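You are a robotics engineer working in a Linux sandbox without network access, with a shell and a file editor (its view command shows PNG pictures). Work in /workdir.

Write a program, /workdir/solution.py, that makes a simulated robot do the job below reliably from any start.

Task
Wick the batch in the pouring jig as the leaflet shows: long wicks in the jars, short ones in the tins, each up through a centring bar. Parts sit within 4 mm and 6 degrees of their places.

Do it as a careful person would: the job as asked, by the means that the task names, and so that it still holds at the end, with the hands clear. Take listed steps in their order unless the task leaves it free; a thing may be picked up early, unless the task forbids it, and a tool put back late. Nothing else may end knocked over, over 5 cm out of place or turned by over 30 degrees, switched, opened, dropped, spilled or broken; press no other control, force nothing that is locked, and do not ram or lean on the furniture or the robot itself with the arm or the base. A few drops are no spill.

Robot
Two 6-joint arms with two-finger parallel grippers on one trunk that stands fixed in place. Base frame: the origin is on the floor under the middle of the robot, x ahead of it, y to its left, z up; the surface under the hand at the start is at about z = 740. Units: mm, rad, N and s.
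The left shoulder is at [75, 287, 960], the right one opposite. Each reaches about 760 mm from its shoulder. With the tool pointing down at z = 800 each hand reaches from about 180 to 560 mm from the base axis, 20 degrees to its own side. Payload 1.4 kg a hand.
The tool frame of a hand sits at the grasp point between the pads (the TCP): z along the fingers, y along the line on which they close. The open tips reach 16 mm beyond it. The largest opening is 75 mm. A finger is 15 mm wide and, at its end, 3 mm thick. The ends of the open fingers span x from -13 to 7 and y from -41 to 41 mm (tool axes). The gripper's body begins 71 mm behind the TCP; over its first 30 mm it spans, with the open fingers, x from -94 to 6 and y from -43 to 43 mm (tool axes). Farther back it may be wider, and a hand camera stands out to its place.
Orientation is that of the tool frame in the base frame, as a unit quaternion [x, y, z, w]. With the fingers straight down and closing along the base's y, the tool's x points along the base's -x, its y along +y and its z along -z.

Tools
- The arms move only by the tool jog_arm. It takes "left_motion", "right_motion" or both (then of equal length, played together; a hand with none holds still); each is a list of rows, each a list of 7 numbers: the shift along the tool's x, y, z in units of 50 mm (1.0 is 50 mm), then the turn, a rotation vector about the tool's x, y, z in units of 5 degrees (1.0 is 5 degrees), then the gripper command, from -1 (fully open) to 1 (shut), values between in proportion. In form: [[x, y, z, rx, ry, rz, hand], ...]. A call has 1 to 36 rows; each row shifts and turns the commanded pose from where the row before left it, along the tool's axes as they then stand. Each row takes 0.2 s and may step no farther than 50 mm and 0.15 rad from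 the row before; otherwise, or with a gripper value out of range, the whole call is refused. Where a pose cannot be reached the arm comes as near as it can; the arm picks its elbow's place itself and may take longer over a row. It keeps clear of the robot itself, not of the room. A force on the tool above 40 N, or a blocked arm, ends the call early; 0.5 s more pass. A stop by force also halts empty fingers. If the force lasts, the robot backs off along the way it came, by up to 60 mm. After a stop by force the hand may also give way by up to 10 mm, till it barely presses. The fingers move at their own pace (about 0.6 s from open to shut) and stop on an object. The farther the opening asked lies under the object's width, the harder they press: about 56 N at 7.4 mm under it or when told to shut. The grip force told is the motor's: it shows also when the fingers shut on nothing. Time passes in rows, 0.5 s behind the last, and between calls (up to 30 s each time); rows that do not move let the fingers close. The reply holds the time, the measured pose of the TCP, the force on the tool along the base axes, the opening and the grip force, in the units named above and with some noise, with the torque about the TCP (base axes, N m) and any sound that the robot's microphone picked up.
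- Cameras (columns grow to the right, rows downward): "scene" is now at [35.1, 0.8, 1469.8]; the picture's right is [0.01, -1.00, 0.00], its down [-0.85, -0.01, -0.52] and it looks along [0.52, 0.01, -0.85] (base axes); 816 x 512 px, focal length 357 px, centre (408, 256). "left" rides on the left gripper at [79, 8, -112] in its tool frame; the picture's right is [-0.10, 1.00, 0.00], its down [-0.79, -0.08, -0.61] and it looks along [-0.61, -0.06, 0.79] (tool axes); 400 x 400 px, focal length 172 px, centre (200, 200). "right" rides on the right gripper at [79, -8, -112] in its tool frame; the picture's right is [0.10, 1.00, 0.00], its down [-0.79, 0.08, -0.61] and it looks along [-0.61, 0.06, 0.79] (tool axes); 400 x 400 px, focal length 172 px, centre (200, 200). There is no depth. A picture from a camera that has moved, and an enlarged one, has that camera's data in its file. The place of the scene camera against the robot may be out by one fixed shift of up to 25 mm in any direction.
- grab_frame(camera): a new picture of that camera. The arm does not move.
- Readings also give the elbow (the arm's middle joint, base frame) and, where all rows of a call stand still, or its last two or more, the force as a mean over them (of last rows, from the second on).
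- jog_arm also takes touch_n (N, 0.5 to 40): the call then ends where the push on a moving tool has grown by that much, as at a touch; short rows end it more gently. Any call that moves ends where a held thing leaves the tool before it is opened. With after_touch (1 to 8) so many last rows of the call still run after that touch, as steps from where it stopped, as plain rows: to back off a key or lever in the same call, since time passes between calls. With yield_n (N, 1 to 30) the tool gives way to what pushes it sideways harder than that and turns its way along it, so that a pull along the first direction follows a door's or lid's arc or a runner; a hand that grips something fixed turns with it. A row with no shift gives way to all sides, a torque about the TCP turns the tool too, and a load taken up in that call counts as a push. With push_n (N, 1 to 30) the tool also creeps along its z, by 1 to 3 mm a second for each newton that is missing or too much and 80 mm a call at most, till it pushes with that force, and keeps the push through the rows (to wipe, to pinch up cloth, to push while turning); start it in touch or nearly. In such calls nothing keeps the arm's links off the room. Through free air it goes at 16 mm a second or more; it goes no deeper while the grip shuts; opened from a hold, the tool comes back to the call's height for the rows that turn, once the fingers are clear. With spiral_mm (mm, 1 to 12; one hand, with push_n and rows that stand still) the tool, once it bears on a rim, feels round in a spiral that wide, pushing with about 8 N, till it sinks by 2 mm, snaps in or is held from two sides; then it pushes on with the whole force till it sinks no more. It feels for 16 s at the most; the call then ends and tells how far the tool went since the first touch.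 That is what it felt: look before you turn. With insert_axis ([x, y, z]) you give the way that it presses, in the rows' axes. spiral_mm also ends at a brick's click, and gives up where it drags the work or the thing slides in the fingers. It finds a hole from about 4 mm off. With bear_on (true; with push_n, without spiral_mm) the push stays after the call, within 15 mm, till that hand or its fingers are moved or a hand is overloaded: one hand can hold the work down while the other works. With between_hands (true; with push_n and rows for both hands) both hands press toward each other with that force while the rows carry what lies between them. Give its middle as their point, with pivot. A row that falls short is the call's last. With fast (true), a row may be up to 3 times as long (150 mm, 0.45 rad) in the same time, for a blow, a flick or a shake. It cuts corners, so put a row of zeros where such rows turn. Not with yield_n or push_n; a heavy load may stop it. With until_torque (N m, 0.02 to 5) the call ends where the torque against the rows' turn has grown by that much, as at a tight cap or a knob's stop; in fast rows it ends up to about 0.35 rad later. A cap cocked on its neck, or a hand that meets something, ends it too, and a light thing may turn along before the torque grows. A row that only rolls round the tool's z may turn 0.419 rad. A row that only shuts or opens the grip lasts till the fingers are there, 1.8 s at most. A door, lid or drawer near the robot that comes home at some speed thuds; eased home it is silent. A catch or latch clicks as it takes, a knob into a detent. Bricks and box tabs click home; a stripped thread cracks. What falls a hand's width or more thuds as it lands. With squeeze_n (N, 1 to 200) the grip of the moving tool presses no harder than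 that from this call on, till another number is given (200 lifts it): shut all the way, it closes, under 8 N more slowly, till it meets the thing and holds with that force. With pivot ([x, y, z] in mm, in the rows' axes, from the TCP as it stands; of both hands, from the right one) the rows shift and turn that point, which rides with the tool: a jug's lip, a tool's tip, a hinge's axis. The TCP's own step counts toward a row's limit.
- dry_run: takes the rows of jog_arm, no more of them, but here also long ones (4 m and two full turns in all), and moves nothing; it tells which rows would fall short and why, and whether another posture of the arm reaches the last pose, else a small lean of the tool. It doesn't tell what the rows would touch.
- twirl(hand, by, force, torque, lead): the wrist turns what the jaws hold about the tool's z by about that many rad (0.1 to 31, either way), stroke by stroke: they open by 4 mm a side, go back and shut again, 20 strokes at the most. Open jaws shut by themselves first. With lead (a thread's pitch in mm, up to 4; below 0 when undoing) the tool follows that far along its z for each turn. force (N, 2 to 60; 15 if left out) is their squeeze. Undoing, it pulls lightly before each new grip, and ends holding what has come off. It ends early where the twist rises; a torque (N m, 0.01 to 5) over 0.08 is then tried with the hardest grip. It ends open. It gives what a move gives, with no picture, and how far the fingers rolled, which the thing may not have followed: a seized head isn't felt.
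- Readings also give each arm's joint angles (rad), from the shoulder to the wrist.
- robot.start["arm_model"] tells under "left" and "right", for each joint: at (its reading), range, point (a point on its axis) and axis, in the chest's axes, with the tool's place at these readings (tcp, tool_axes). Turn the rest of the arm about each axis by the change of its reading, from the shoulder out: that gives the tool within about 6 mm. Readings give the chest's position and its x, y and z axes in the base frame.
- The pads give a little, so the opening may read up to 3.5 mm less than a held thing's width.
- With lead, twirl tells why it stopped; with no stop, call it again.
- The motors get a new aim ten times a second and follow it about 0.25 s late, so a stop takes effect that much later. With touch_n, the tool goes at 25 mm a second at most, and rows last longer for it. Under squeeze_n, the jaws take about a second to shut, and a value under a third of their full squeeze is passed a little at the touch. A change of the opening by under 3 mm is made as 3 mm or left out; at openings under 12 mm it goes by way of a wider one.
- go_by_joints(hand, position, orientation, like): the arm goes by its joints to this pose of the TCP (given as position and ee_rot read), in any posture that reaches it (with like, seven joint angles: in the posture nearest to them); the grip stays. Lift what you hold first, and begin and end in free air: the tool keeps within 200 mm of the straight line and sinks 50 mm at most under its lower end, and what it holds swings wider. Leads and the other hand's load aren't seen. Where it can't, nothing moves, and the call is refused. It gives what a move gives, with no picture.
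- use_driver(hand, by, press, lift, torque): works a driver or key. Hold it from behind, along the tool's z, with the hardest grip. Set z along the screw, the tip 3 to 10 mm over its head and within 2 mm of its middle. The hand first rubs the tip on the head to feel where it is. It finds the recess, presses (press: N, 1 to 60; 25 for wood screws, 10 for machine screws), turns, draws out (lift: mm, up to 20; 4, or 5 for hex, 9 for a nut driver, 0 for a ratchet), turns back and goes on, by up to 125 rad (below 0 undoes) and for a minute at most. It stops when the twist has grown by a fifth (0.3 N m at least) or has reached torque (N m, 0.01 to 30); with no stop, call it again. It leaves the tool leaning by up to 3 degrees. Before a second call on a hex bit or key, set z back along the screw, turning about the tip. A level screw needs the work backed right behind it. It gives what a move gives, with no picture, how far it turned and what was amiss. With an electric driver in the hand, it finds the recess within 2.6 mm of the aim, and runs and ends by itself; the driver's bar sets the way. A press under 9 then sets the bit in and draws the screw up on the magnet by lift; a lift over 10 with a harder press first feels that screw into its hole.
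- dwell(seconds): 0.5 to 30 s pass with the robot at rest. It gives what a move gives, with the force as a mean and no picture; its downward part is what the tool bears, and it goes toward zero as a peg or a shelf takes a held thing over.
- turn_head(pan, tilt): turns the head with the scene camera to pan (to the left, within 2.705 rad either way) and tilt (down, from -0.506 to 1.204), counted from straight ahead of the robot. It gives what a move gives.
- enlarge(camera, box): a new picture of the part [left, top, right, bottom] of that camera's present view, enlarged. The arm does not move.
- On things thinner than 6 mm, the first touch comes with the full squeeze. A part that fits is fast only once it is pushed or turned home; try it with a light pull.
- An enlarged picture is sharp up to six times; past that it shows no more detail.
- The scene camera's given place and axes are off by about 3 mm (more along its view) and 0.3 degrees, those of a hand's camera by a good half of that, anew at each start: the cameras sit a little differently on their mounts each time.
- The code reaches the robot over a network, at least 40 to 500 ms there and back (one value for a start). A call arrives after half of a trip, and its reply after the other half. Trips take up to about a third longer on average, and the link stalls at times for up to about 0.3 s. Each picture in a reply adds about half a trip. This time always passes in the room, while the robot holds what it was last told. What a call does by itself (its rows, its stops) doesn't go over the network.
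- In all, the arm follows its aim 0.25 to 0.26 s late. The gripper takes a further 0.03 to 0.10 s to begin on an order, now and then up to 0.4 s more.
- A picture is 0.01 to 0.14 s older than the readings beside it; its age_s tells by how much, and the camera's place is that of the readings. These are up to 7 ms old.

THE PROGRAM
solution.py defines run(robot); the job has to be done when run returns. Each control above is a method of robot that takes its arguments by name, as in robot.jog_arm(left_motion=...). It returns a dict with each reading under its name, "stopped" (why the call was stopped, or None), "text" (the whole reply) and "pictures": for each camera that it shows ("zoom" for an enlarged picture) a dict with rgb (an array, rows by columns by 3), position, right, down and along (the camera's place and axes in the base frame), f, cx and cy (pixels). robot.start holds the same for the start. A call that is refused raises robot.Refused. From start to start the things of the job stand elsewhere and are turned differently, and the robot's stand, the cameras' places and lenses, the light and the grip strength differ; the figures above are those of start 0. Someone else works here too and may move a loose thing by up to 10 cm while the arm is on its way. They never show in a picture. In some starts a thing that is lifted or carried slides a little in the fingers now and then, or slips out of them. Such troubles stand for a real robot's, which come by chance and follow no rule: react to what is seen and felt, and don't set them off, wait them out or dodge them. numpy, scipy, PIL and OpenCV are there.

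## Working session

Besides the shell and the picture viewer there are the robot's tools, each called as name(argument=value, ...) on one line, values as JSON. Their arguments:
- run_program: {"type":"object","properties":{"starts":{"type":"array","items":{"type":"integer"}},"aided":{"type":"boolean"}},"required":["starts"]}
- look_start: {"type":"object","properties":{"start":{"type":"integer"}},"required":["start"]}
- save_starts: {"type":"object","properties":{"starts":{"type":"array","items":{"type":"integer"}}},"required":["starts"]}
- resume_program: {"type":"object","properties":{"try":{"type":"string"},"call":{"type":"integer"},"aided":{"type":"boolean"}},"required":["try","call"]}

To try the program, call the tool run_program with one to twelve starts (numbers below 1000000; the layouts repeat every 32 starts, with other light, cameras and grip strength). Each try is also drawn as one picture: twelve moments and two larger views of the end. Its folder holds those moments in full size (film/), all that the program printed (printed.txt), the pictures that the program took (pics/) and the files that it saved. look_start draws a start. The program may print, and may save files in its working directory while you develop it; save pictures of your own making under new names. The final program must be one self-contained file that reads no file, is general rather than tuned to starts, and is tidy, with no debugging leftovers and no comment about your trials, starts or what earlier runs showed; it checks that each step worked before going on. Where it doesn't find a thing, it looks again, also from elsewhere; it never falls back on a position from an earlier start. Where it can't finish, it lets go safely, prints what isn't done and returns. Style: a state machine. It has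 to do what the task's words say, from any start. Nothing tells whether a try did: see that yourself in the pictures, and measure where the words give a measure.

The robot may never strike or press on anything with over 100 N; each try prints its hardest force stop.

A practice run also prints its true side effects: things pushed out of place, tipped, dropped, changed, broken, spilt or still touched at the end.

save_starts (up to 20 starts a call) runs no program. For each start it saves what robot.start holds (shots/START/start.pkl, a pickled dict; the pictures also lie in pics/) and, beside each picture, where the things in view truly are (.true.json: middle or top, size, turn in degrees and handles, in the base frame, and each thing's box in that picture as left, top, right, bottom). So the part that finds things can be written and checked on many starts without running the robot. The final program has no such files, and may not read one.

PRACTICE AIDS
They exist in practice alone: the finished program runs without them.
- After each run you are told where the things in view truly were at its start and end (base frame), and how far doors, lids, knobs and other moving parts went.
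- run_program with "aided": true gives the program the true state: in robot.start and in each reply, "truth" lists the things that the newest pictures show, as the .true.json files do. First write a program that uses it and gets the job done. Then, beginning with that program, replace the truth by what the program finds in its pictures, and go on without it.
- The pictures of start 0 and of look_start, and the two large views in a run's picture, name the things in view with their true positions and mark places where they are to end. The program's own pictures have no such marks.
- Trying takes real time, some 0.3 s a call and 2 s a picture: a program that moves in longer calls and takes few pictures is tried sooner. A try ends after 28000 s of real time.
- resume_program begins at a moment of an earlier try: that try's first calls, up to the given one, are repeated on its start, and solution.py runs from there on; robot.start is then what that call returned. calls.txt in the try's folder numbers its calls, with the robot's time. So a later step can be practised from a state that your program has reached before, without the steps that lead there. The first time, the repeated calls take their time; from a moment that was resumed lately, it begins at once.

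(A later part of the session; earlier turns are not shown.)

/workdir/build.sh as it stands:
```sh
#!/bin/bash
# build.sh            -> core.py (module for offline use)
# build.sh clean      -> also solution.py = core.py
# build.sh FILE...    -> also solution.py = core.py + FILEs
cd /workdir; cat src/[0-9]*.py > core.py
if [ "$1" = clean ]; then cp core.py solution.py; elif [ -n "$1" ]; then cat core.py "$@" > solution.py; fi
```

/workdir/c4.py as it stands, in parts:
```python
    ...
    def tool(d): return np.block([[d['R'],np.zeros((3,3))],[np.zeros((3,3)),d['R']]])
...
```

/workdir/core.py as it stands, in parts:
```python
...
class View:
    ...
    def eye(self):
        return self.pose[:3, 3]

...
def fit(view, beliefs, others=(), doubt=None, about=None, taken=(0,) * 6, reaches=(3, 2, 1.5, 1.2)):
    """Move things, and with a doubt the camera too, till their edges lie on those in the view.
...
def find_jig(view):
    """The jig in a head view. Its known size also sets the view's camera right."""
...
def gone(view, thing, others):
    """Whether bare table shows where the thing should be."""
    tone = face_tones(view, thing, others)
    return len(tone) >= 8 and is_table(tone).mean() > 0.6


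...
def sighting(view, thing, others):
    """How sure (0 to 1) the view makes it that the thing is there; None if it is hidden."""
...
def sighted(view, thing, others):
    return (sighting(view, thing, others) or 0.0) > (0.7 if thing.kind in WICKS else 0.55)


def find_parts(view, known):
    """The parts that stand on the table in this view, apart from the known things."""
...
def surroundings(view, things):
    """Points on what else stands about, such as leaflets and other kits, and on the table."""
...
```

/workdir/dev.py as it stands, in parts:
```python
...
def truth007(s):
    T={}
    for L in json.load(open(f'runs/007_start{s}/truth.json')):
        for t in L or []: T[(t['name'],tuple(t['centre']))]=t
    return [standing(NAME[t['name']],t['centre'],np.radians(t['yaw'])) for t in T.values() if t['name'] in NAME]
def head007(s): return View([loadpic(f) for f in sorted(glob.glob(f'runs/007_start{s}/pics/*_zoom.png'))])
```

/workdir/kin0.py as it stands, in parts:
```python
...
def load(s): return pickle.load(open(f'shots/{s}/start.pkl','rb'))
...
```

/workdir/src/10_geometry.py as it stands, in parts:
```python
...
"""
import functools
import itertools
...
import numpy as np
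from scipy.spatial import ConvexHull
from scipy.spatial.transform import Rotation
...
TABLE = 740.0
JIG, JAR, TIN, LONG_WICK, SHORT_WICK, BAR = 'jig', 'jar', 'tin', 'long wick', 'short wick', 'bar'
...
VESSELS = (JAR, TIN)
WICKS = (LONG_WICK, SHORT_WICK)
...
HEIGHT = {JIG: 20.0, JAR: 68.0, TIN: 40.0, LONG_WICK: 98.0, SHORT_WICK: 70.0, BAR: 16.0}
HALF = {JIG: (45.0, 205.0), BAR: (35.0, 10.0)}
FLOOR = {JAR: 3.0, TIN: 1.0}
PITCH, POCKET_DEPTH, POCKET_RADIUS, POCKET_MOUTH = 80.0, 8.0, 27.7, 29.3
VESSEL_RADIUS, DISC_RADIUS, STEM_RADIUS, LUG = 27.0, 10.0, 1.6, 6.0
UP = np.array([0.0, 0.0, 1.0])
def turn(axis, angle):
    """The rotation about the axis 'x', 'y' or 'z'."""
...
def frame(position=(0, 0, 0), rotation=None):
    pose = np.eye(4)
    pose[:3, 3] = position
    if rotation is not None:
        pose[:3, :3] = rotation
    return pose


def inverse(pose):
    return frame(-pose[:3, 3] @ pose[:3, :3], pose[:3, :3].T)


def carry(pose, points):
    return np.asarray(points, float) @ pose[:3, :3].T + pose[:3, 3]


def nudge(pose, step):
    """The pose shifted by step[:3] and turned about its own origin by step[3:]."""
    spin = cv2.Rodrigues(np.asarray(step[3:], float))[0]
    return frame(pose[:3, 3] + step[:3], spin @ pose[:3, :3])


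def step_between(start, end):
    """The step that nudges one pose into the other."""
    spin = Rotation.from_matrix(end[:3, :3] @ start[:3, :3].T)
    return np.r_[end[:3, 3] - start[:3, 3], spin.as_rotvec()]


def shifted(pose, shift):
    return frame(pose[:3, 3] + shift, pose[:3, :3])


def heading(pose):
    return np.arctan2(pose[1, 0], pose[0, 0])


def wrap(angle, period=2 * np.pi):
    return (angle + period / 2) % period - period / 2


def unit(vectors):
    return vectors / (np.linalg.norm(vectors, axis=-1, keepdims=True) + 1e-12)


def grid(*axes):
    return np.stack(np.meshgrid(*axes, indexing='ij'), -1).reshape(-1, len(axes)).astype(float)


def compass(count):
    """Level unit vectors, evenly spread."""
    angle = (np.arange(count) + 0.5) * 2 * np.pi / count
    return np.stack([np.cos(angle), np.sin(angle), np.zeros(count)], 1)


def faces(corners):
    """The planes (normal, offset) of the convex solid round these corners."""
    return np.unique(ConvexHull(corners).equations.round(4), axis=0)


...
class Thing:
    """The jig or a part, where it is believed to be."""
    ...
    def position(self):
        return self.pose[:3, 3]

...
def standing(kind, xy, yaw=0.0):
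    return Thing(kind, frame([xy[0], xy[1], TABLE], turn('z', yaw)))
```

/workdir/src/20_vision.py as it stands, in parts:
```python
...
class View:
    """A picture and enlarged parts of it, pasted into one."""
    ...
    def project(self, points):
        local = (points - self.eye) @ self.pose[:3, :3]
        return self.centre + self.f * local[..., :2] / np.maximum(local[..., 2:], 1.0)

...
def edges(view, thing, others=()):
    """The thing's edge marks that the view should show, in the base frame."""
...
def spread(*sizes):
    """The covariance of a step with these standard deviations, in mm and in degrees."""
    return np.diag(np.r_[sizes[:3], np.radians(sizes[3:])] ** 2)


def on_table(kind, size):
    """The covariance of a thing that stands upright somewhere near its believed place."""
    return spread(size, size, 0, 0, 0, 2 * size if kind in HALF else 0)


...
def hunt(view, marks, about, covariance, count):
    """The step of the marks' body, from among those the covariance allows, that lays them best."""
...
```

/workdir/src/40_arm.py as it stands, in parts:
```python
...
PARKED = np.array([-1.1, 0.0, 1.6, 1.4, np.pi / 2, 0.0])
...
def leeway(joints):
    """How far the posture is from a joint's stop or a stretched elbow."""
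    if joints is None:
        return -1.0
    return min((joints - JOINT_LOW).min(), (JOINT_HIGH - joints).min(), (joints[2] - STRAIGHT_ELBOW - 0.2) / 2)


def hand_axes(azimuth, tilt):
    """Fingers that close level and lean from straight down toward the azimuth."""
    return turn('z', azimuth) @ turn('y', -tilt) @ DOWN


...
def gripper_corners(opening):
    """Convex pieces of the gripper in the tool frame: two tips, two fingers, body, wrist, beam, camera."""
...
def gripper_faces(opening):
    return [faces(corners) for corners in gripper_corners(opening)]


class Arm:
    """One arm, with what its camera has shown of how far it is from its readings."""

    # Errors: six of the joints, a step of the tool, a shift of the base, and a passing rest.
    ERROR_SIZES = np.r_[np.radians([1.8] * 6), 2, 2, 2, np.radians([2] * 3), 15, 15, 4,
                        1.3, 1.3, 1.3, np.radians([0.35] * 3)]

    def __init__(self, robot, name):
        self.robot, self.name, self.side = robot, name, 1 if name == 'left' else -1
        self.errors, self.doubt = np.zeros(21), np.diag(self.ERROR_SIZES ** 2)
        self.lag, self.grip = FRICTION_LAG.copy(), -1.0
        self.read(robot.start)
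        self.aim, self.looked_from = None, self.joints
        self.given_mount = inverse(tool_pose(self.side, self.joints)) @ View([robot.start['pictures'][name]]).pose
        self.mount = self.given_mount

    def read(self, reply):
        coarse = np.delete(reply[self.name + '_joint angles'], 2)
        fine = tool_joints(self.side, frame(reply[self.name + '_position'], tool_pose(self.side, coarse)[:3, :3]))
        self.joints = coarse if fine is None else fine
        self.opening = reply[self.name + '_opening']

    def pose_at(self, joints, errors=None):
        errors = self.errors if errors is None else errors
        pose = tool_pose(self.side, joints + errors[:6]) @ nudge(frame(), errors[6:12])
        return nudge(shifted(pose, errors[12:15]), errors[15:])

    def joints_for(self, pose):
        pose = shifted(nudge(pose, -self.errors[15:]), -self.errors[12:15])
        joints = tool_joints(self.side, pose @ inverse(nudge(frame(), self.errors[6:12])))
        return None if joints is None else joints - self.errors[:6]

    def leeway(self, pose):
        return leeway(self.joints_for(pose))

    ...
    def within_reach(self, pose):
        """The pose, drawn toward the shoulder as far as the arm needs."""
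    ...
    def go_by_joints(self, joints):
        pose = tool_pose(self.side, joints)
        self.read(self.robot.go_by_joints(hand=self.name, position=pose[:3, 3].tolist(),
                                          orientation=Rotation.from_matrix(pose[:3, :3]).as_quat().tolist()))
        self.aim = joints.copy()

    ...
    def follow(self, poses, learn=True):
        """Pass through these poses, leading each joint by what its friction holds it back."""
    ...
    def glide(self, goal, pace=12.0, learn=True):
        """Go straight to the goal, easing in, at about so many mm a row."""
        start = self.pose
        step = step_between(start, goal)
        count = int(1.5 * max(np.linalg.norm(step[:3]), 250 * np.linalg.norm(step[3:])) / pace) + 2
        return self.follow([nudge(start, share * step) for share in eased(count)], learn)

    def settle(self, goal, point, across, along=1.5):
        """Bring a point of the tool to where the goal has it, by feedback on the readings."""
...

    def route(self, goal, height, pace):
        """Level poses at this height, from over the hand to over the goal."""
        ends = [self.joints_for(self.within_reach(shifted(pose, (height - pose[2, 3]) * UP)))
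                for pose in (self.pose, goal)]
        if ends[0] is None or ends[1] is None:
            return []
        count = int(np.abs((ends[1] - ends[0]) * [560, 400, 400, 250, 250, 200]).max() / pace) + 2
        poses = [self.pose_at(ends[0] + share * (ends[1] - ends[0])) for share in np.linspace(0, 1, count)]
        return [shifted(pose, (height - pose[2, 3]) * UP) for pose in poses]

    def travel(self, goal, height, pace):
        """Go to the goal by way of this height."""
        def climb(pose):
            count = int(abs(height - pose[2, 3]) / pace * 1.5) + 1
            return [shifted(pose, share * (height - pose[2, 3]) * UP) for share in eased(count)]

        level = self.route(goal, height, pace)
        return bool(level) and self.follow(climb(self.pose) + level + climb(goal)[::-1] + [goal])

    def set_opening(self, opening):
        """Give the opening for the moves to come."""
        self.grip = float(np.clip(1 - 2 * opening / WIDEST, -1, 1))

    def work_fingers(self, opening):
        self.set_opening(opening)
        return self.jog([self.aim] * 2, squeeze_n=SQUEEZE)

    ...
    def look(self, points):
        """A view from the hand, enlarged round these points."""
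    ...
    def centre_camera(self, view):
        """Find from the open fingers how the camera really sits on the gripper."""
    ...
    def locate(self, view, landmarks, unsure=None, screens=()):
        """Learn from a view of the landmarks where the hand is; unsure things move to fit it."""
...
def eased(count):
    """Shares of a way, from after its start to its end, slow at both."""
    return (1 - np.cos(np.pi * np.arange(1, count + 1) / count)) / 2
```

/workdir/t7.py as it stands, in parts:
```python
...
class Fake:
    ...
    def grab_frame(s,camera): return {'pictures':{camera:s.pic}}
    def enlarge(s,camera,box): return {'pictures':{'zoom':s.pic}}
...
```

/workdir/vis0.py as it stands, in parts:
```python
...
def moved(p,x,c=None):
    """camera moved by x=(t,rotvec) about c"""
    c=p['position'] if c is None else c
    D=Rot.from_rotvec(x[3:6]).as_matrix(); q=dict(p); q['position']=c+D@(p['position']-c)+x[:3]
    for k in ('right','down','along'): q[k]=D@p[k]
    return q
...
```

```bash
cd /workdir && sed -i 's/1.3, 1.3, 1.3, np.radians(\[0.35\] \* 3)\]/1.3, 1.3, 1.3, np.radians([0.45] * 3)]/' src/40_arm.py && cat > src/50_plan.py <<'E'
# --------------------------------------------------------------------------------------
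# Choosing grasps
# --------------------------------------------------------------------------------------

TILTS = np.radians([0, 8, 16, 24, 32, 38, 44, 50, 56])
PLATE = np.vstack([grid([163], np.arange(-436, 437, 8), [790, 810, 830, 850]),
                   grid(np.arange(0, 160, 8), [-436, 436], [810, 850]),
                   grid(np.arange(0, 160, 16), np.arange(-432, 433, 16), [850])])
LEAST_GAP = 1.5


@functools.lru_cache(None)
def skin(kind):
    """Points on the thing's surface."""
    top = HEIGHT[kind]
    if kind in VESSELS:
        return np.vstack([compass(36) * VESSEL_RADIUS + z * UP for z in np.linspace(0, top, int(top / 9))])
    if kind in WICKS:
        stem = [compass(3) * 3 + z * UP for z in np.linspace(0, top + 2, int(top / 6))]
        return np.vstack([compass(12) * DISC_RADIUS, *stem])
    (x, y), spacing = HALF[kind], 3.5
    points = grid(*(np.linspace(-half, half, int(2 * half / spacing)) for half in (x, y)), [top, top / 2, 0])
    rim = (np.abs(points[:, 0]) == x) | (np.abs(points[:, 1]) == y)
    points = points[rim | (points[:, 2] == top) & (np.arange(len(points)) % 7 == 0)]
    tabs = grid(np.arange(-12, 13, 4), np.r_[-225:-205:4, 209:226:4], [8])
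    return np.vstack([points, tabs]) if kind == JIG else points


@functools.lru_cache(None)
def gripper_table(opening):
    """The gripper's planes, evenly many to a piece, with more room asked for away from the tips."""
    pieces = [planes - [0, 0, 0, extra] for planes, extra in zip(gripper_faces(opening), (0, 0, 1, 1, 4, 4, 4, 4))]
    most = max(map(len, pieces))
    return np.float32([np.resize(planes, (most, 4)) for planes in pieces])


class Obstacles:
    """Points that the gripper and its load must keep off."""

    def __init__(self, things, others):
        self.points = np.vstack([others, *(carry(thing.pose, skin(thing.kind)) for thing in things)])

    def near(self, point, distance=215):
        return Obstacles([], self.points[np.hypot(*(self.points - point)[:, :2].T) < distance])

    def gap(self, pose, opening, load=None):
        """About how near the gripper at this pose, with a load's planes, comes to anything."""
        corners = carry(pose, np.vstack(gripper_corners(opening)))
        over_table = corners[32:, 2].min() - TABLE - 5
        low = corners[:, 2].min() - (25 if load is None else 125)
        local = np.float32(carry(inverse(pose), self.points[self.points[:, 2] > low]))
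        if not len(local):
            return over_table
        table = gripper_table(opening)
        apart = (table[..., :3] @ local.T + table[..., 3:]).max(1).min()
        if load is not None:
            apart = min(apart, (load[:, :3] @ local.T + load[:, 3:]).max(0).min())
        return min(apart, over_table)


def grasp_pose(thing, azimuth, tilt):
    """The tool's pose for taking an upright thing: a bar low by its sides, the others near the top."""
    axes = hand_axes(azimuth, tilt)
    if thing.kind == BAR:
        rise = 2.5 + 8 * np.cos(tilt) + 7.5 * np.sin(tilt)
        return frame(thing.position + rise * UP - 8 * axes[:, 2], axes)
    return frame(thing.top - (13 if thing.kind in VESSELS else 11) * UP, axes)


def hover_pose(thing, pose):
    """The pose straight above a grasp at which the fingertips are well over the thing."""
    tips = carry(pose, grid([-5, 7.5], [0], [16]))[:, 2].min()
    return shifted(pose, (thing.top[2] + 20 - tips) * UP)


def openings(kind, by_ends):
    """The openings with which the fingers can pass the thing, the preferred one first."""
    return (75,) if by_ends else (74, 65) if kind in VESSELS else (40, 29) if kind == BAR else (36, 20)


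def release_opening(kind, by_ends):
    return 75 if by_ends else 64 if kind in VESSELS else 29 if kind == BAR else 20


Grasp = collections.namedtuple('Grasp', 'cost arm azimuth tilt by_ends opening gap')


def grasps(thing, arms, obstacles, releasing=False):
    """The best grasp of the thing for each arm, tilt and way of holding it."""
    obstacles, best = obstacles.near(thing.position), {}
    if thing.kind == BAR:
        ways = [(heading(thing.pose) + k * np.pi / 2, k % 2 == 1) for k in range(4)]
    else:
        ways = [(azimuth, False) for azimuth in np.radians(np.arange(-180, 180, 15))]
    for arm, tilt in itertools.product(arms, TILTS):
        free = []
        for azimuth, by_ends in ways:
            pose = grasp_pose(thing, azimuth, tilt)
            room = arm.leeway(pose)
            room = room if room < 0.05 else min(room, arm.leeway(hover_pose(thing, pose)) + 0.02)
            if room >= 0.05:
                cost = (tilt / 0.45) ** 2 + (max(0.25 - room, 0) / 0.1) ** 2 - 0.1 * room + 6 * by_ends
                free.append((cost, azimuth, by_ends, pose))
        for cost, azimuth, by_ends, pose in sorted(free, key=lambda entry: entry[0]):
            key = (arm.name, tilt, by_ends)
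            choices = [release_opening(thing.kind, by_ends)] if releasing else openings(thing.kind, by_ends)
            for rank, opening in enumerate(choices):
                if key in best and best[key].cost <= cost + 1.5 * rank:
                    break
                gap = obstacles.gap(pose, opening)
                total = cost + 1.5 * rank + (max(13 - gap, 0) / 3.5) ** 2
                if gap >= LEAST_GAP and (key not in best or total < best[key].cost):
                    best[key] = Grasp(total, arm, azimuth, tilt, by_ends, opening, gap)
    return best


def pair_up(takes, puts):
    """The cheapest way to take and put with one hold, as (cost, take, put)."""
    pairs = [(takes[key].cost + puts[key].cost, takes[key], puts[key]) for key in takes if key in puts]
    return min(pairs, key=lambda pair: pair[0], default=(np.inf, None, None))


def free_spots(cloth, obstacles, count):
    """Places on the table with room all round, near the middle of both arms' reach."""
    cloth = cloth[(cloth[:, 0] > 240) & (cloth[:, 0] < 600) & (np.abs(cloth[:, 1]) < 450)]
    room = cKDTree(obstacles.points[:, :2]).query(cloth[:, :2])[0]
    merit = np.minimum(room, 70) - 0.12 * np.hypot(cloth[:, 0] - 330, cloth[:, 1])
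    spots = []
    for k in np.argsort(-merit):
        if room[k] > 28 and len(spots) < count and all(np.linalg.norm(cloth[k] - spot) > 35 for spot in spots):
            spots.append(cloth[k])
    return spots


def stopovers(kind, cloth, arms, obstacles):
    """Free places for a part to be set down on its way, each with its grasps."""
    found = []
    for spot in free_spots(cloth, obstacles, 14):
        for yaw in np.radians(np.arange(-90, 90, 30)) if kind == BAR else [0.0]:
            place = standing(kind, spot, yaw)
            room = cKDTree(obstacles.near(spot).points[:, :2]).query(carry(place.pose, skin(kind))[:, :2])[0].min()
            if room > 12:
                found.append((place, grasps(place, arms, obstacles)))
    return found


E
sed -i 's/^import functools/import collections\nimport enum\nimport functools/; s/^from scipy.spatial import ConvexHull/from scipy.spatial import ConvexHull, cKDTree/' src/10_geometry.py
./build.sh; cat > t8.py <<'E'
from dev import *
class Fake:
    def __init__(s,st): s.start=st
STEPS=((TIN,(1,3)),(JAR,(0,2,4)),(SHORT_WICK,(1,3)),(LONG_WICK,(0,2,4)),(BAR,(1,3)),(BAR,(0,2,4)))
def target(jig,kind,k):
    ves=JAR if k%2==0 else TIN;z=12+(0 if kind in VESSELS else FLOOR[ves] if kind in WICKS else HEIGHT[ves]-LUG)
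    return Thing(kind,jig.pose@frame([0,160-80*k,z]))
def sim(s,jig,F,around,cloth):
    R=Fake(pickle.load(open(f'shots/0/start.pkl','rb')));arms=[Arm(R,h) for h in ('left','right')]
    other=np.vstack([around,PLATE]);loose=list(F);stacks=[[] for _ in range(5)];out=[]
    for kind,ks in STEPS:
        ks=list(ks)
        while ks:
            placed=[t for st in stacks for t in st];cand=[t for t in loose if t.kind==kind]
            if not cand: break
            takes={t:grasps(t,arms,Obstacles([jig]+placed+[o for o in loose if o is not t],other)) for t in cand}
            puts={k:grasps(target(jig,kind,k),arms,Obstacles([jig]+loose+[o for o in placed if kind!=BAR or o not in stacks[k]],other),True) for k in ks}
            P={(t,k):pair_up(takes[t],puts[k]) for t in cand for k in ks}
            n=min(len(cand),len(ks))
            best=min((list(zip(ts,kk)) for ts in itertools.permutations(cand,n) for kk in itertools.combinations(ks,n)),key=lambda a:sum(min(P[x][0],25) for x in a))
            t,k=min(best,key=lambda x:P[x][0]);c,a,b=P[t,k]
            if c<25: out.append('%s%d %s%d%s c%.0f g%.0f'%(kind[0],k,a.arm.name[0],np.degrees(a.tilt).round(),'E' if a.by_ends else '',c,a.gap))
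            else:
                so=stopovers(kind,cloth,arms,Obstacles([jig]+placed+[o for o in loose if o is not t],other))
                r=min(((pair_up(takes[t],g)[0]+pair_up(g,puts[k])[0],p,pair_up(takes[t],g)[1]) for p,g in so),key=lambda r:r[0],default=(np.inf,))
                out.append('\n     %s%d RELAY(%.0f) c%.0f takes %d puts %d at %s %d %s\n    '%(kind,k,c,r[0],len(takes[t]),len(puts[k]),t.position[:2].round(),np.degrees(heading(t.pose)),(r[2].by_ends,round(float(r[2].gap),1)) if r[0]<99 else 'FAIL'))
            loose.remove(t);ks.remove(k);stacks[k].append(target(jig,kind,k))
    print(s,jig.position[:2].round(),' | '.join(out))
if __name__=='__main__':
  for s in map(int,sys.argv[1:]):
    t0=time.time();v=head007(s);v.pose,jig,F=pickle.load(open(f'v/head{s}.pkl','rb'))
    jt=standing(JIG,[385+50*round((jig.position[0]-385)/50),20+50*round((jig.position[1]-20)/50)]);v.pose=jt.pose@inverse(jig.pose)@v.pose;F=truth007(s)
    sim(s,jt,F,*surroundings(v,F+[jt]));print('   %.0fs'%(time.time()-t0))
E
python3 t8.py 0 1 2 3 4 5 6 7 8 9 10 11
```

```text
0 [485.  20.] t3 r24 c8 g19 | t1 r32 c11 g14 | j0 l0 c-0 g19 | j2 l16 c1 g17 | j4 l44 c6 g11 | s1 l8 c1 g53 | s3 l38 c5 g50 | l4 r8 c1 g39 | l0 l16 c1 g59 | l2 r24 c2 g19 | b1 l8 c0 g29 | b3 r24 c2 g17 | b2 l24 c3 g9 | b0 l24E c14 g12 | b4 r32E c17 g8
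   4s
1 [435. -30.] t3 r24 c8 g15 | t1 r0 c8 g13 | j0 l0 c-0 g27 | j2 l0 c-0 g19 | j4 r16 c1 g17 | s1 l8 c1 g52 | s3 l24 c3 g23 | l4 r8 c0 g25 | l2 r8 c0 g39 | l0 r32 c3 g36 | b3 r0 c-0 g41 | b1 l0 c-0 g26 | b2 r16 c1 g11 | b4 r0 c3 g7 | b0 l44E c19 g26
   4s
2 [385.  20.] t3 r24 c8 g18 | t1 l0 c8 g11 | j0 l0 c-0 g34 | j2 l0 c-0 g18 | j4 r16 c1 g14 | s1 l8 c1 g57 | s3 l24 c2 g41 | l4 r8 c0 g17 | l2 r8 c0 g51 | l0 r32 c3 g47 | b1 l0 c-0 g32 | b3 r0 c-0 g20 | b4 r0 c0 g12 | b2 l38 c5 g40 | 
     bar0 RELAY(inf) cinf takes 0 puts 23 at [329. -41.] -90 FAIL
    
   6s
3 [435. 120.] t1 l24 c9 g21 | t3 r32 c9 g24 | j2 l0 c-0 g48 | j0 l0 c-0 g19 | j4 l0 c0 g19 | s1 l8 c1 g23 | s3 l0 c1 g23 | l4 r8 c0 g21 | l0 l24 c2 g30 | l2 r32 c3 g22 | b1 l0 c-0 g17 | b3 l0 c-0 g19 | b2 l0 c-0 g49 | b4 l24 c2 g41 | b0 l38E c17 g26
   4s
4 [385.  20.] t3 r24 c8 g21 | t1 r0 c8 g15 | j0 l0 c-0 g31 | j2 l0 c-0 g36 | j4 l24 c2 g21 | s1 l8 c1 g31 | s3 l8 c1 g62 | l4 r8 c0 g26 | l2 r8 c0 g50 | l0 l0 c1 g35 | b3 r0 c-0 g18 | b1 l16 c1 g13 | b0 l0 c5 g5 | b2 l0 c6 g4 | b4 r0 c6 g4
   4s
5 [435. 120.] t3 r24 c8 g16 | t1 l32 c12 g9 | j0 l0 c-0 g51 | j2 l0 c-0 g19 | j4 l16 c1 g22 | s1 l0 c1 g82 | s3 l24 c3 g40 | l0 l8 c1 g19 | l4 r8 c1 g26 | l2 l24 c2 g48 | b1 l0 c-0 g29 | b3 l0 c-0 g22 | b0 l8 c0 g12 | b4 l24 c2 g19 | b2 l24 c3 g10
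   4s
6 [435. 170.] t3 l24 c8 g13 | t1 l24 c8 g14 | j0 l0 c-0 g19 | j2 l0 c-0 g23 | j4 l0 c-0 g27 | s1 l8 c1 g14 | s3 l8 c1 g46 | l4 r0 c1 g54 | l2 l24 c2 g35 | l0 l24 c2 g34 | b1 l0 c-0 g34 | b3 l0 c-0 g15 | b0 l8 c0 g14 | b2 l16 c1 g18 | b4 l38 c4 g40
   4s
7 [385.  70.] t3 r24 c8 g31 | t1 l24 c9 g11 | j2 l0 c-0 g34 | j0 l0 c-0 g42 | j4 l24 c2 g26 | s1 l8 c1 g16 | s3 l8 c1 g24 | l4 r8 c0 g16 | l2 r0 c1 g19 | l0 l24 c3 g34 | b1 l0 c-0 g23 | b3 r0 c-0 g23 | b0 l0 c-0 g15 | b4 r0 c-0 g30 | b2 l0 c2 g10
   4s
8 [435.  70.] t3 r24 c8 g16 | t1 l24 c9 g23 | j2 l0 c-0 g69 | j0 l8 c0 g16 | j4 l24 c2 g39 | s1 l8 c1 g28 | s3 l8 c1 g18 | l4 r8 c0 g53 | l0 l8 c0 g17 | l2 r24 c2 g48 | b1 l0 c-0 g25 | b3 l8 c0 g16 | b4 r8 c0 g15 | b2 l16 c1 g11 | b0 l44E c21 g13
   4s
9 [385. -80.] t3 r24 c8 g32 | t1 r0 c8 g22 | j4 r0 c-0 g19 | j0 l0 c-0 g38 | j2 l0 c0 g21 | s1 l8 c1 g20 | s3 l32 c4 g23 | l2 r8 c0 g33 | l4 r8 c0 g16 | l0 r16 c1 g30 | b1 l0 c-0 g24 | b3 r8 c2 g11 | b0 l24 c2 g11 | b4 r0 c6 g4 | b2 r0E c17 g5
   4s
10 [385. 120.] t3 r24 c8 g44 | t1 l0 c8 g20 | j0 l0 c-0 g32 | j2 l0 c-0 g14 | j4 l0 c-0 g29 | s1 l8 c1 g13 | s3 l8 c1 g51 | l4 r8 c0 g43 | l0 l0 c1 g44 | l2 r24 c2 g69 | b1 l0 c0 g11 | b3 r0 c0 g19 | b0 l0 c2 g22 | b4 l16 c3 g11 | b2 l0 c6 g5
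   4s
11 [435. 120.] t3 r24 c8 g26 | t1 l24 c9 g18 | j0 l0 c-0 g17 | j2 l0 c-0 g22 | j4 l24 c2 g29 | s1 l8 c1 g46 | s3 l8 c1 g34 | l4 r8 c1 g39 | l2 l0 c1 g38 | l0 l16 c1 g28 | b1 l0 c-0 g33 | b3 l0 c-0 g32 | b4 r0 c0 g16 | b0 l24 c3 g9 | b2 l0 c6 g5
   4s
```

```bash
cd /workdir && python3 - <<'E'
s=open('src/40_arm.py').read()
a=s.index("    def route(");b=s.index("    def set_opening")
s=s[:a]+'''    def route(self, goal, height, pace):
        """Poses no lower than this height, from over the hand to over the goal."""
        tops = [raised(pose, height) for pose in (self.pose, goal)]
        start, end = (self.joints_for(self.within_reach(pose)) for pose in tops)
        if start is None or end is None:
            return []
        shares = np.linspace(0, 1, int(np.abs((end - start) * [560, 400, 400, 250, 250, 200]).max() / pace) + 2)
        poses = [self.pose_at(start + share * (end - start)) for share in shares]
        heights = tops[0][2, 3] + shares * (tops[1][2, 3] - tops[0][2, 3])
        return [shifted(pose, (z - pose[2, 3]) * UP) for pose, z in zip(poses, heights)]

    def travel(self, goal, height, pace):
        """Go up to this height and across, to stop over the goal."""
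        start, level = self.pose, self.route(goal, height, pace)
        rise = max(height - start[2, 3], 0)
        climb = [shifted(start, share * rise * UP) for share in eased(int(1.5 * rise / pace) + 1)]
        return bool(level) and self.follow(climb + level)

'''+s[b:]
open('src/40_arm.py','w').write(s)
s=open('src/10_geometry.py').read()
s=s.replace("def heading(",'''def raised(pose, height):
    """The pose, lifted to this height if it is lower."""
    return shifted(pose, max(height - pose[2, 3], 0) * UP)


def heading(''')
open('src/10_geometry.py','w').write(s)
s=open('src/50_plan.py').read()
s=s.replace('''def grasp_pose(thing, azimuth, tilt):''','''def grasp_pose(thing, azimuth, tilt, by_ends):''')
s=s.replace("return frame(thing.position + rise * UP - 8 * axes[:, 2], axes)","back = 3.0 * by_ends * turn('z', azimuth)[:, 0]\n        return frame(thing.position + rise * UP - 8 * axes[:, 2] - back, axes)")
s=s.replace("(13 if thing.kind in VESSELS else 11)","(13 if thing.kind == JAR else 10)")
s=s.replace("pose = grasp_pose(thing, azimuth, tilt)\n","pose = grasp_pose(thing, azimuth, tilt, by_ends)\n")
a=s.index("def release_opening");b=s.index("Grasp = ")
s=s[:a]+s[b:]
s=s.replace("""            choices = [release_opening(thing.kind, by_ends)] if releasing else openings(thing.kind, by_ends)
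            for rank, opening in enumerate(choices):""","""            choices = openings(thing.kind, by_ends)
            for rank, opening in enumerate(choices[-1:] if seated and thing.kind == BAR else choices):""")
s=s.replace("releasing=False","seated=False").replace("(36, 20)","(30, 18)")
open('src/50_plan.py','w').write(s)
E
cat > src/60_job.py <<'E'
# --------------------------------------------------------------------------------------
# The job
# --------------------------------------------------------------------------------------

STEPS = ((TIN, (1, 3)), (JAR, (0, 2, 4)), (SHORT_WICK, (1, 3)), (LONG_WICK, (0, 2, 4)),
         (BAR, (1, 3)), (BAR, (0, 2, 4)))
HIGH = TABLE + 155
DETOUR = 25.0


def layer(kind):
    """Where in a pocket's stack a part of this kind comes."""
    return 0 if kind in VESSELS else 1 if kind in WICKS else 2


def width(kind, by_ends):
    return 2 * (VESSEL_RADIUS if kind in VESSELS else STEM_RADIUS if kind in WICKS else HALF[BAR][not by_ends])


def lean(pose):
    return np.arccos(np.clip(pose[2, 2], -1, 1))


class State(enum.Enum):
    SURVEY, CALIBRATE, CHOOSE, APPROACH, GRASP, CARRY, SET_DOWN, CHECK, FINISH, DONE = range(10)


class Job:
    """The state machine. Each state does its part, checks it and names the next state."""

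    def __init__(self, robot):
        self.robot = robot
        self.arms = [Arm(robot, 'left'), Arm(robot, 'right')]
        self.jig, self.loose, self.stacks = None, [], [[] for _ in range(5)]
        self.head_fix, self.head_view = frame(), None
        self.around, self.cloth = np.zeros((0, 3)), np.zeros((0, 3))
        self.calibrated, self.setbacks = False, 0
        self.part = self.take = self.put = self.target = self.pocket = self.hold = None

    def run(self):
        state = State.SURVEY
        while state is not State.DONE:
            state = getattr(self, state.name.lower())()

    # What is known of the table

    @property
    def things(self):
        return [self.jig, *self.loose, *itertools.chain(*self.stacks)]

    @property
    def arm(self):
        return self.take.arm

    def obstacles(self, *apart_from):
        shift = np.mean([arm.errors[12:15] for arm in self.arms], 0)
        return Obstacles([thing for thing in self.things if thing not in apart_from],
                         np.vstack([self.around, PLATE + shift]))

    def seat(self, kind, pocket):
        """The part as it should end in this pocket."""
        vessel = TIN if pocket % 2 else JAR
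        height = HEIGHT[JIG] - POCKET_DEPTH + (0, FLOOR[vessel], HEIGHT[vessel] - LUG)[layer(kind)]
        return Thing(kind, self.jig.pose @ frame([0, PITCH * (2 - pocket), height]))

    def next_step(self):
        """The kind of part that the leaflet asks for next, and the pockets that still lack it."""
        for kind, pockets in STEPS:
            lacking = [pocket for pocket in pockets if len(self.stacks[pocket]) <= layer(kind)]
            if lacking:
                return kind, lacking
        return None, []

    def look_from_head(self, columns, rows):
        """A view of the table from the head, pasted from so many enlarged tiles."""
        if self.head_view is None:
            self.robot.turn_head(pan=0.0, tilt=1.0)
            self.head_view = View([self.robot.grab_frame(camera='scene')['pictures']['scene']])
        pixels = self.head_view.project(grid([175, 730], [-570, 530], [TABLE, TABLE + 100]))
        low, high = np.maximum(pixels.min(0), 0), np.minimum(pixels.max(0), self.head_view.grain.shape[::-1])
        size = (high - low - 6) / (columns, rows)
        tiles = [self.robot.enlarge(camera='scene', box=np.r_[corner, corner + size + 6].tolist())['pictures']['zoom']
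                 for corner in low + size * grid(range(columns), range(rows))]
        view = View(tiles)
        view.pose = self.head_fix @ view.pose
        return view

    def park(self, arm):
        if arm.aim is not None and not arm.parked:
            arm.travel(arm.pose_at(PARKED), HIGH, 45)
        if arm.aim is None or not arm.parked:
            arm.go_by_joints(PARKED)

    def setback(self, reason):
        """Note that a step failed, and start again from a look at the whole table."""
        print('Setback:', reason)
        self.setbacks += 1
        return State.SURVEY if self.setbacks < 6 else State.FINISH

    # States

    def survey(self):
        for arm in self.arms:
            self.park(arm)
        view = self.look_from_head(3, 2)
        if self.jig is None:
            given = view.pose
            self.jig = find_jig(view)
            if self.jig is None:
                return self.setback('the jig is not in view')
            self.head_fix = view.pose @ inverse(given)
        self.loose = []
        self.loose = find_parts(view, self.things)
        if not self.calibrated:
            self.around, self.cloth = surroundings(view, self.things)
        return State.CHOOSE if self.calibrated else State.CALIBRATE

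    def calibrate(self):
        """Let each hand see the jig from a few sides, to learn where it really is."""
        for arm in self.arms:
            located = 0
            for back, aside, azimuth, tilt in ((50, 70, -20, 0), (70, 20, -50, 28), (30, 120, 15, 22), (60, 60, -75, 5)):
                x, y = self.jig.position[:2] + (-back, arm.side * aside)
                axes = hand_axes(np.radians(arm.side * azimuth), np.radians(tilt))
                pose = arm.within_reach(frame([x, y, HIGH + 25], axes))
                if arm.leeway(pose) > 0.05 and arm.travel(pose, HIGH + 25, 45):
                    view = arm.look(carry(arm.pose, grid([0], [-50, 50], [-20, 20])))
                    if arm.mount is arm.given_mount:
                        arm.centre_camera(view)
                    located += arm.locate(view, self.things)
            self.park(arm)
            if not located:
                return self.setback(f'the {arm.name} hand does not see the jig')
        self.calibrated = True
        return State.CHOOSE

    def choose(self):
        """Pick the next part, its pocket and the grasp; by way of a free place if need be."""
        kind, pockets = self.next_step()
        if kind is None:
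            return State.FINISH
        parts = [part for part in self.loose if part.kind == kind]
        if not parts:
            return self.setback(f'no {kind} is in view')
        takes = {part: grasps(part, self.arms, self.obstacles(part)) for part in parts}
        puts = {pocket: grasps(self.seat(kind, pocket), self.arms, self.obstacles(*self.stacks[pocket] * (kind == BAR)), True)
                for pocket in pockets}
        ways = [[pair_up(takes[part], puts[pocket]) for pocket in pockets] for part in parts]
        costs = np.array([[way[0] for way in row] for row in ways])
        row, column = min(zip(*linear_sum_assignment(np.minimum(costs, DETOUR))), key=lambda cell: costs[cell])
        self.part, self.pocket = parts[row], pockets[column]
        best, self.take, self.put = ways[row][column]
        self.target = self.seat(kind, self.pocket)
        if best > DETOUR:
            pocket = self.pocket
            for place, there in stopovers(kind, self.cloth, self.arms, self.obstacles(self.part)):
                cost, take, put = pair_up(takes[self.part], there)
                cost += 8 + pair_up(there, puts[pocket])[0]
                if cost < best:
                    best, self.take, self.put, self.target, self.pocket = cost, take, put, place, None
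        return State.APPROACH if np.isfinite(best) else self.setback(f'no hand can take the {kind}')

    def grasp_now(self):
        """The chosen grasp, on the part as it is now believed to stand."""
        azimuth = self.take.azimuth
        if self.part.kind == BAR:
            azimuth += wrap(heading(self.part.pose) - azimuth, np.pi / 2)
        return grasp_pose(self.part, azimuth, self.take.tilt, self.take.by_ends)

    def watch_part(self):
        """Look at the part from the hand. False if it or one of its neighbours has been moved."""
        part, before = self.part, self.part.position
        view = self.arm.look(carry(part.pose, skin(part.kind)))
        return (self.arm.locate(view, self.things, {part: on_table(part.kind, 3)})
                and sighted(view, part, self.things) and np.linalg.norm(part.position - before) < 6
                and not any(gone(view, thing, self.things) for thing in self.loose))

    def approach(self):
        arm = self.arm
        for other in self.arms:
            if other is not arm:
                self.park(other)
        arm.set_opening(self.take.opening)
        if not arm.travel(self.grasp_now(), HIGH, 45):
            return self.setback('the arm was stopped on its way')
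        if not self.watch_part():
            return self.setback(f'things have moved round the {self.part.kind}')
        if not (arm.glide(hover_pose(self.part, self.grasp_now()), 25) and self.watch_part()):
            return self.setback(f'things have moved round the {self.part.kind}')
        return State.GRASP

    def grasp(self):
        arm, part, take = self.arm, self.part, self.take
        room = min(take.gap, (take.opening - width(part.kind, take.by_ends)) / 2)
        across, pinch = np.clip(room / 4, 0.6, 1.5), 8 * UP
        arm.settle(shifted(hover_pose(part, self.grasp_now()), -12 * UP), pinch, across, 3)
        arm.glide(self.grasp_now(), 10, learn=False)
        if not self.watch_part():
            return self.setback(f'the {part.kind} is not between the fingers')
        arm.settle(self.grasp_now(), pinch, 1.5)
        self.hold = inverse(arm.pose) @ part.pose
        self.hold[1, 3] -= carry(self.hold, (inverse(part.pose) @ arm.pose)[2, 3] * UP)[1]
        arm.work_fingers(0)
        if not self.gripping():
            arm.work_fingers(take.opening)
            return self.setback(f'the fingers missed the {part.kind}')
        self.loose.remove(part)
        return State.CARRY

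    def gripping(self):
        wanted = width(self.part.kind, self.take.by_ends)
        return max(wanted - 4, 0.7) < self.arm.opening < wanted + 2.5

    def watch_load(self, *also):
        """Look from the hand: where it is, and how the part sits in it. False if the part is lost."""
        arm, part = self.arm, self.part
        part.pose = arm.pose @ self.hold
        view = arm.look(np.vstack([carry(thing.pose, skin(thing.kind)) for thing in (part, *also)]))
        arm.locate(view, self.things, screens=[part])
        part.pose = tool = arm.pose
        part.pose = tool @ self.hold
        arm_of = np.cross(np.eye(3), part.position - tool[:3, 3]).T
        to_step = np.block([[np.eye(3), arm_of], [np.zeros((3, 3)), np.eye(3)]]) @ np.kron(np.eye(2), tool[:3, :3])
        belief = to_step @ spread(2.5, 0.8, 2.5, 1.5, 4, 1.5) @ to_step.T
        part.pose = nudge(part.pose, hunt(view, edges(view, part, self.things), part.position, belief, 400))
        fit(view, {part: belief}, self.things, reaches=(2, 1.5, 1.2))
        self.hold = inverse(tool) @ part.pose
        return self.gripping() and sighted(view, part, self.things)

    def put_now(self, rise=0.0, at=None):
        """The tool's pose that has the part, as it sits in the hand, upright over its place."""
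        axes = hand_axes(self.put.azimuth, self.put.tilt)
        upright = axes @ self.hold[:3, 2]
        axes = Rotation.from_rotvec(unit(np.cross(upright, UP)) * np.arccos(min(upright[2], 1))).as_matrix() @ axes
        if self.part.kind == BAR:
            axes = turn('z', wrap(heading(self.target.pose) - heading(axes @ self.hold[:3, :3]), np.pi)) @ axes
        place = self.target.position if at is None else np.r_[at[:2], self.target.position[2]]
        return frame(place + rise * UP - axes @ self.hold[:3, 3], axes)

    def lost_load(self):
        self.arm.work_fingers(self.take.opening)
        return self.setback(f'the {self.part.kind} has left the fingers')

    def carry(self):
        arm, part = self.arm, self.part
        if not (arm.glide(shifted(arm.pose, 25 * UP), 10) and self.watch_load()):
            return self.lost_load()
        obstacles, load = self.obstacles(), faces(carry(self.hold, skin(part.kind)))
        opening, goal = round(arm.opening), self.put_now(self.entry() + 15)
        height = HIGH + HEIGHT[part.kind]
        while height > max(arm.pose[2, 3], goal[2, 3]) and all(
                obstacles.near(pose[:3, 3]).gap(pose, opening, load) > 15 for pose in arm.route(goal, height - 8, 12)):
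            height -= 8
        if not (arm.travel(goal, height, 25) and self.watch_load(self.target)):
            return self.lost_load()
        return State.SET_DOWN

    def entry(self):
        """How high over its place the part is when it is about to enter it."""
        if self.pocket is None:
            return 0.0
        stack = self.stacks[self.pocket]
        return POCKET_DEPTH if not stack else stack[-1].top[2] - self.target.position[2] - LUG * (self.part.kind == BAR)

    def set_down(self):
        arm, part, entry = self.arm, self.part, self.entry()
        stack = [] if self.pocket is None else self.stacks[self.pocket]
        tip = stack[1].top if len(stack) > 1 else None
        if not (arm.glide(self.put_now(entry + 7, tip), 15) and self.watch_load(self.target)):
            return self.lost_load()
        foot = self.hold[:3, 3]
        arm.settle(self.put_now(entry + 4, tip), foot, 0.7 if part.kind not in WICKS else 2.0)
        if stack:
            if tip is not None:
                arm.glide(self.put_now(entry - 14, tip), 4, learn=False)
            if not (arm.glide(self.put_now(8), 8, learn=False) and self.watch_load(self.target)):
                return self.lost_load()
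            arm.settle(self.put_now(7 if part.kind == BAR else 4), self.hold[:3, 3], 0.7)
        arm.glide(self.put_now(-1.0), 3, learn=False)
        part.pose = arm.pose @ self.hold
        arm.work_fingers(self.put.opening)
        return State.CHECK

    def check(self):
        """Draw the hand back and see that the part is where it should be."""
        arm, part = self.arm, self.part
        part.pose = self.target.pose
        stack = [] if self.pocket is None else self.stacks[self.pocket]
        highest = max([part, *stack], key=lambda thing: thing.top[2])
        arm.glide(hover_pose(highest, arm.pose), 10)
        (self.loose if self.pocket is None else stack).append(part)
        view = arm.look(carry(part.pose, skin(part.kind)))
        belief = on_table(part.kind, 3) if self.pocket is None else \
            spread(2, 2, 0.3 if part.kind in WICKS else 3, 3, 3, 5 * (part.kind == BAR))
        if not (arm.locate(view, self.things, {part: belief}) and sighted(view, part, self.things)):
            print('unsure of', part.kind)
        return State.CHOOSE

    def finish(self):
        for arm in self.arms:
            self.park(arm)
        self.look_from_head(3, 2)
        return State.DONE


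def run(robot):
    Job(robot).run()
E
sed -i 's/^from scipy.spatial import ConvexHull, cKDTree/from scipy.optimize import linear_sum_assignment\nfrom scipy.spatial import ConvexHull, cKDTree/' src/10_geometry.py
cat > harness.py <<'E'


# ---------------- development harness ----------------
import pickle as _pk, time as _time, traceback as _tb, os as _os
np.set_printoptions(precision=1, suppress=True, linewidth=220)
_U = np.r_[1, 1, 1, 57.3, 57.3, 57.3]
_NAME = {'amber jar': JAR, 'low tin': TIN, 'long wick': LONG_WICK, 'short wick': SHORT_WICK, 'centring bar': BAR}
class _G: n = 0; truth = None; t = 0; job = None; view = None; hook = None; force = None
class _Recorder:
    def __init__(s, robot): s._r, s.start, s.Refused, s.log = robot, robot.start, robot.Refused, []
    def __getattr__(s, name):
        def call(**kw):
            _G.n += 1
            try: r = getattr(s._r, name)(**kw)
            except s.Refused as e:
                s.log.append((name, kw, str(e))); print('REFUSED', name, e); raise
            d = dict(r); d['pictures'] = {k: {a: (cv2.imencode('.png', b, [16, 1])[1] if a == 'rgb' else b) for a, b in p.items()} for k, p in (r.get('pictures') or {}).items()}
            s.log.append((name, kw, d))
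            if r.get('truth'): _G.truth = r['truth']
            _G.t = r.get('t', _G.t)
            if 'left_force' in r: _G.force = r
            if r.get('stopped'): print('  STOPPED #%d' % _G.n, r['stopped'])
            extra = [l for l in r['text'].split('\n') if name == 'jog_arm' and not l.startswith(('t:', 'left', 'right', 'chest', 'head', 'truth'))]
            if extra: print('  TEXT #%d' % _G.n, extra)
            return r
        return call
def _true(part):
    """truth of the part relative to the believed pose (world shifted onto the true jig)"""
    if not _G.truth or _G.job.jig is None: return ''
    j = _G.job.jig.position; M = frame([385 + 50 * round((j[0] - 385) / 50), 20 + 50 * round((j[1] - 20) / 50), 740]) @ inverse(_G.job.jig.pose)
    c = carry(M, (part.position + part.top) / 2); L = [t for t in _G.truth if _NAME.get(t['name']) == part.kind]
    if not L: return 'true: unseen'
    t = min(L, key=lambda t: np.linalg.norm(c - t['centre']))
    return 'true-est %s tilt %s/%.1f' % (t['centre'] - c, t['tilt'], np.degrees(lean(part.pose))) + (' yaw %.1f' % np.degrees(wrap(np.radians(t['yaw']) - heading(M @ part.pose), np.pi)) if part.kind == BAR else '')
def _wrap(cls, name, after):
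    f = getattr(cls, name)
    def g(self, *a, **k):
        p0 = self.pose if cls is Arm else None; n0 = _G.n
        r = f(self, *a, **k); after(self, r, p0, n0, *a, **k); return r
    setattr(cls, name, g)
def _seen(what):
    def f(job, r, p0, n0, *a):
        p = job.part; v = _G.view; s = sighting(v, p, job.things)
        x = ''
        if what == 'load': x = 'hold %s axis %s open %.1f' % (job.hold[:3, 3], job.hold[:3, 2] * 57.3, job.arm.opening)
        if what == 'check': x = 'off %s top %s' % (step_between(job.target.pose, p.pose) * _U, p.top - job.target.top)
        print('  #%d %s %s s=%s loc %s | %s %s' % (_G.n, what, r if what != 'check' else '', s and round(s, 2), _G.loc, x, _true(p)))
        if _G.hook: _G.hook(what, job, v)
    return f
def _loc(arm, r, p0, n0, view, *a, **k):
    _G.view = view; _G.loc = step_between(p0, arm.pose) * _U if r else 'FAILED'
    if not _G.job.calibrated: print('  #%d cal' % _G.n, arm.name, _G.loc)
_wrap(Arm, 'locate', _loc)
_wrap(Arm, 'settle', lambda arm, r, p0, n0, goal, point, *a: print('  #%d settle %s n=%d from %s to %s' % (_G.n, r, _G.n - n0, carry(p0, point) - carry(goal, point), step_between(goal @ frame(point), arm.pose @ frame(point)) * _U)))
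_wrap(Arm, 'glide', lambda arm, r, p0, n0, goal, *a, **k: _G.job.hold is not None and k and print('  #%d glide %s F %s' % (_G.n, step_between(goal @ frame(_G.job.hold[:3, 3]), arm.pose @ frame(_G.job.hold[:3, 3])) * _U, np.array(_G.force[arm.name + '_force']))))
_wrap(Job, 'watch_part', _seen('part')); _wrap(Job, 'watch_load', _seen('load')); _wrap(Job, 'check', _seen('check'))
_wrap(Job, 'survey', lambda job, r, *a: print('#%d SURVEY' % _G.n, dict(collections.Counter(t.kind for t in job.loose)), [len(s) for s in job.stacks]))
def _chosen(job, r, *a):
    if r is State.APPROACH:
        t, p = job.take, job.put
        print('#%d t=%.0f CHOOSE %s at %s -> %s %s tilt %.0f az %.0f/%.0f%s open %d gap %.0f/%.0f' % (_G.n, _G.t, job.part.kind, job.part.position[:2], job.pocket if job.pocket is not None else job.target.position, t.arm.name, np.degrees(t.tilt), np.degrees(wrap(t.azimuth)), np.degrees(wrap(p.azimuth)), ' ENDS' * t.by_ends, t.opening, t.gap, p.gap))
_wrap(Job, 'choose', _chosen)
def run(robot):
    rec = _Recorder(robot); _G.n = 0; t0 = _time.time()
    try:
        _G.job = Job(rec); _G.job.run()
    except Exception: print(_tb.format_exc())
    finally:
        print('END calls %d t=%.0f real %.0f cpu %.0f' % (_G.n, _G.t, _time.time() - t0, _time.process_time()))
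        if not getattr(robot, 'replay', False): _pk.dump((robot.start, rec.log), open('rec.pkl', 'wb'))
E
./build.sh harness.py; python3 -c "import solution"
```

```text
(no output)
```

run_program(starts=[5], aided=true)

```text
start 5: the simulator could not run this start; take another
```

```bash
cd /workdir; ls runs | tail -4; ls src; wc -l solution.py; ls runs/01* 2>/dev/null
```

```text
007_start9
008_start0
009_start0
010_start5
10_geometry.py
20_vision.py
30_find.py
40_arm.py
50_plan.py
60_job.py
1489 solution.py
pics
printed.txt
solution.py
```

run_program(starts=[3], aided=true)

```text
start 3: the simulator could not run this start; take another
```

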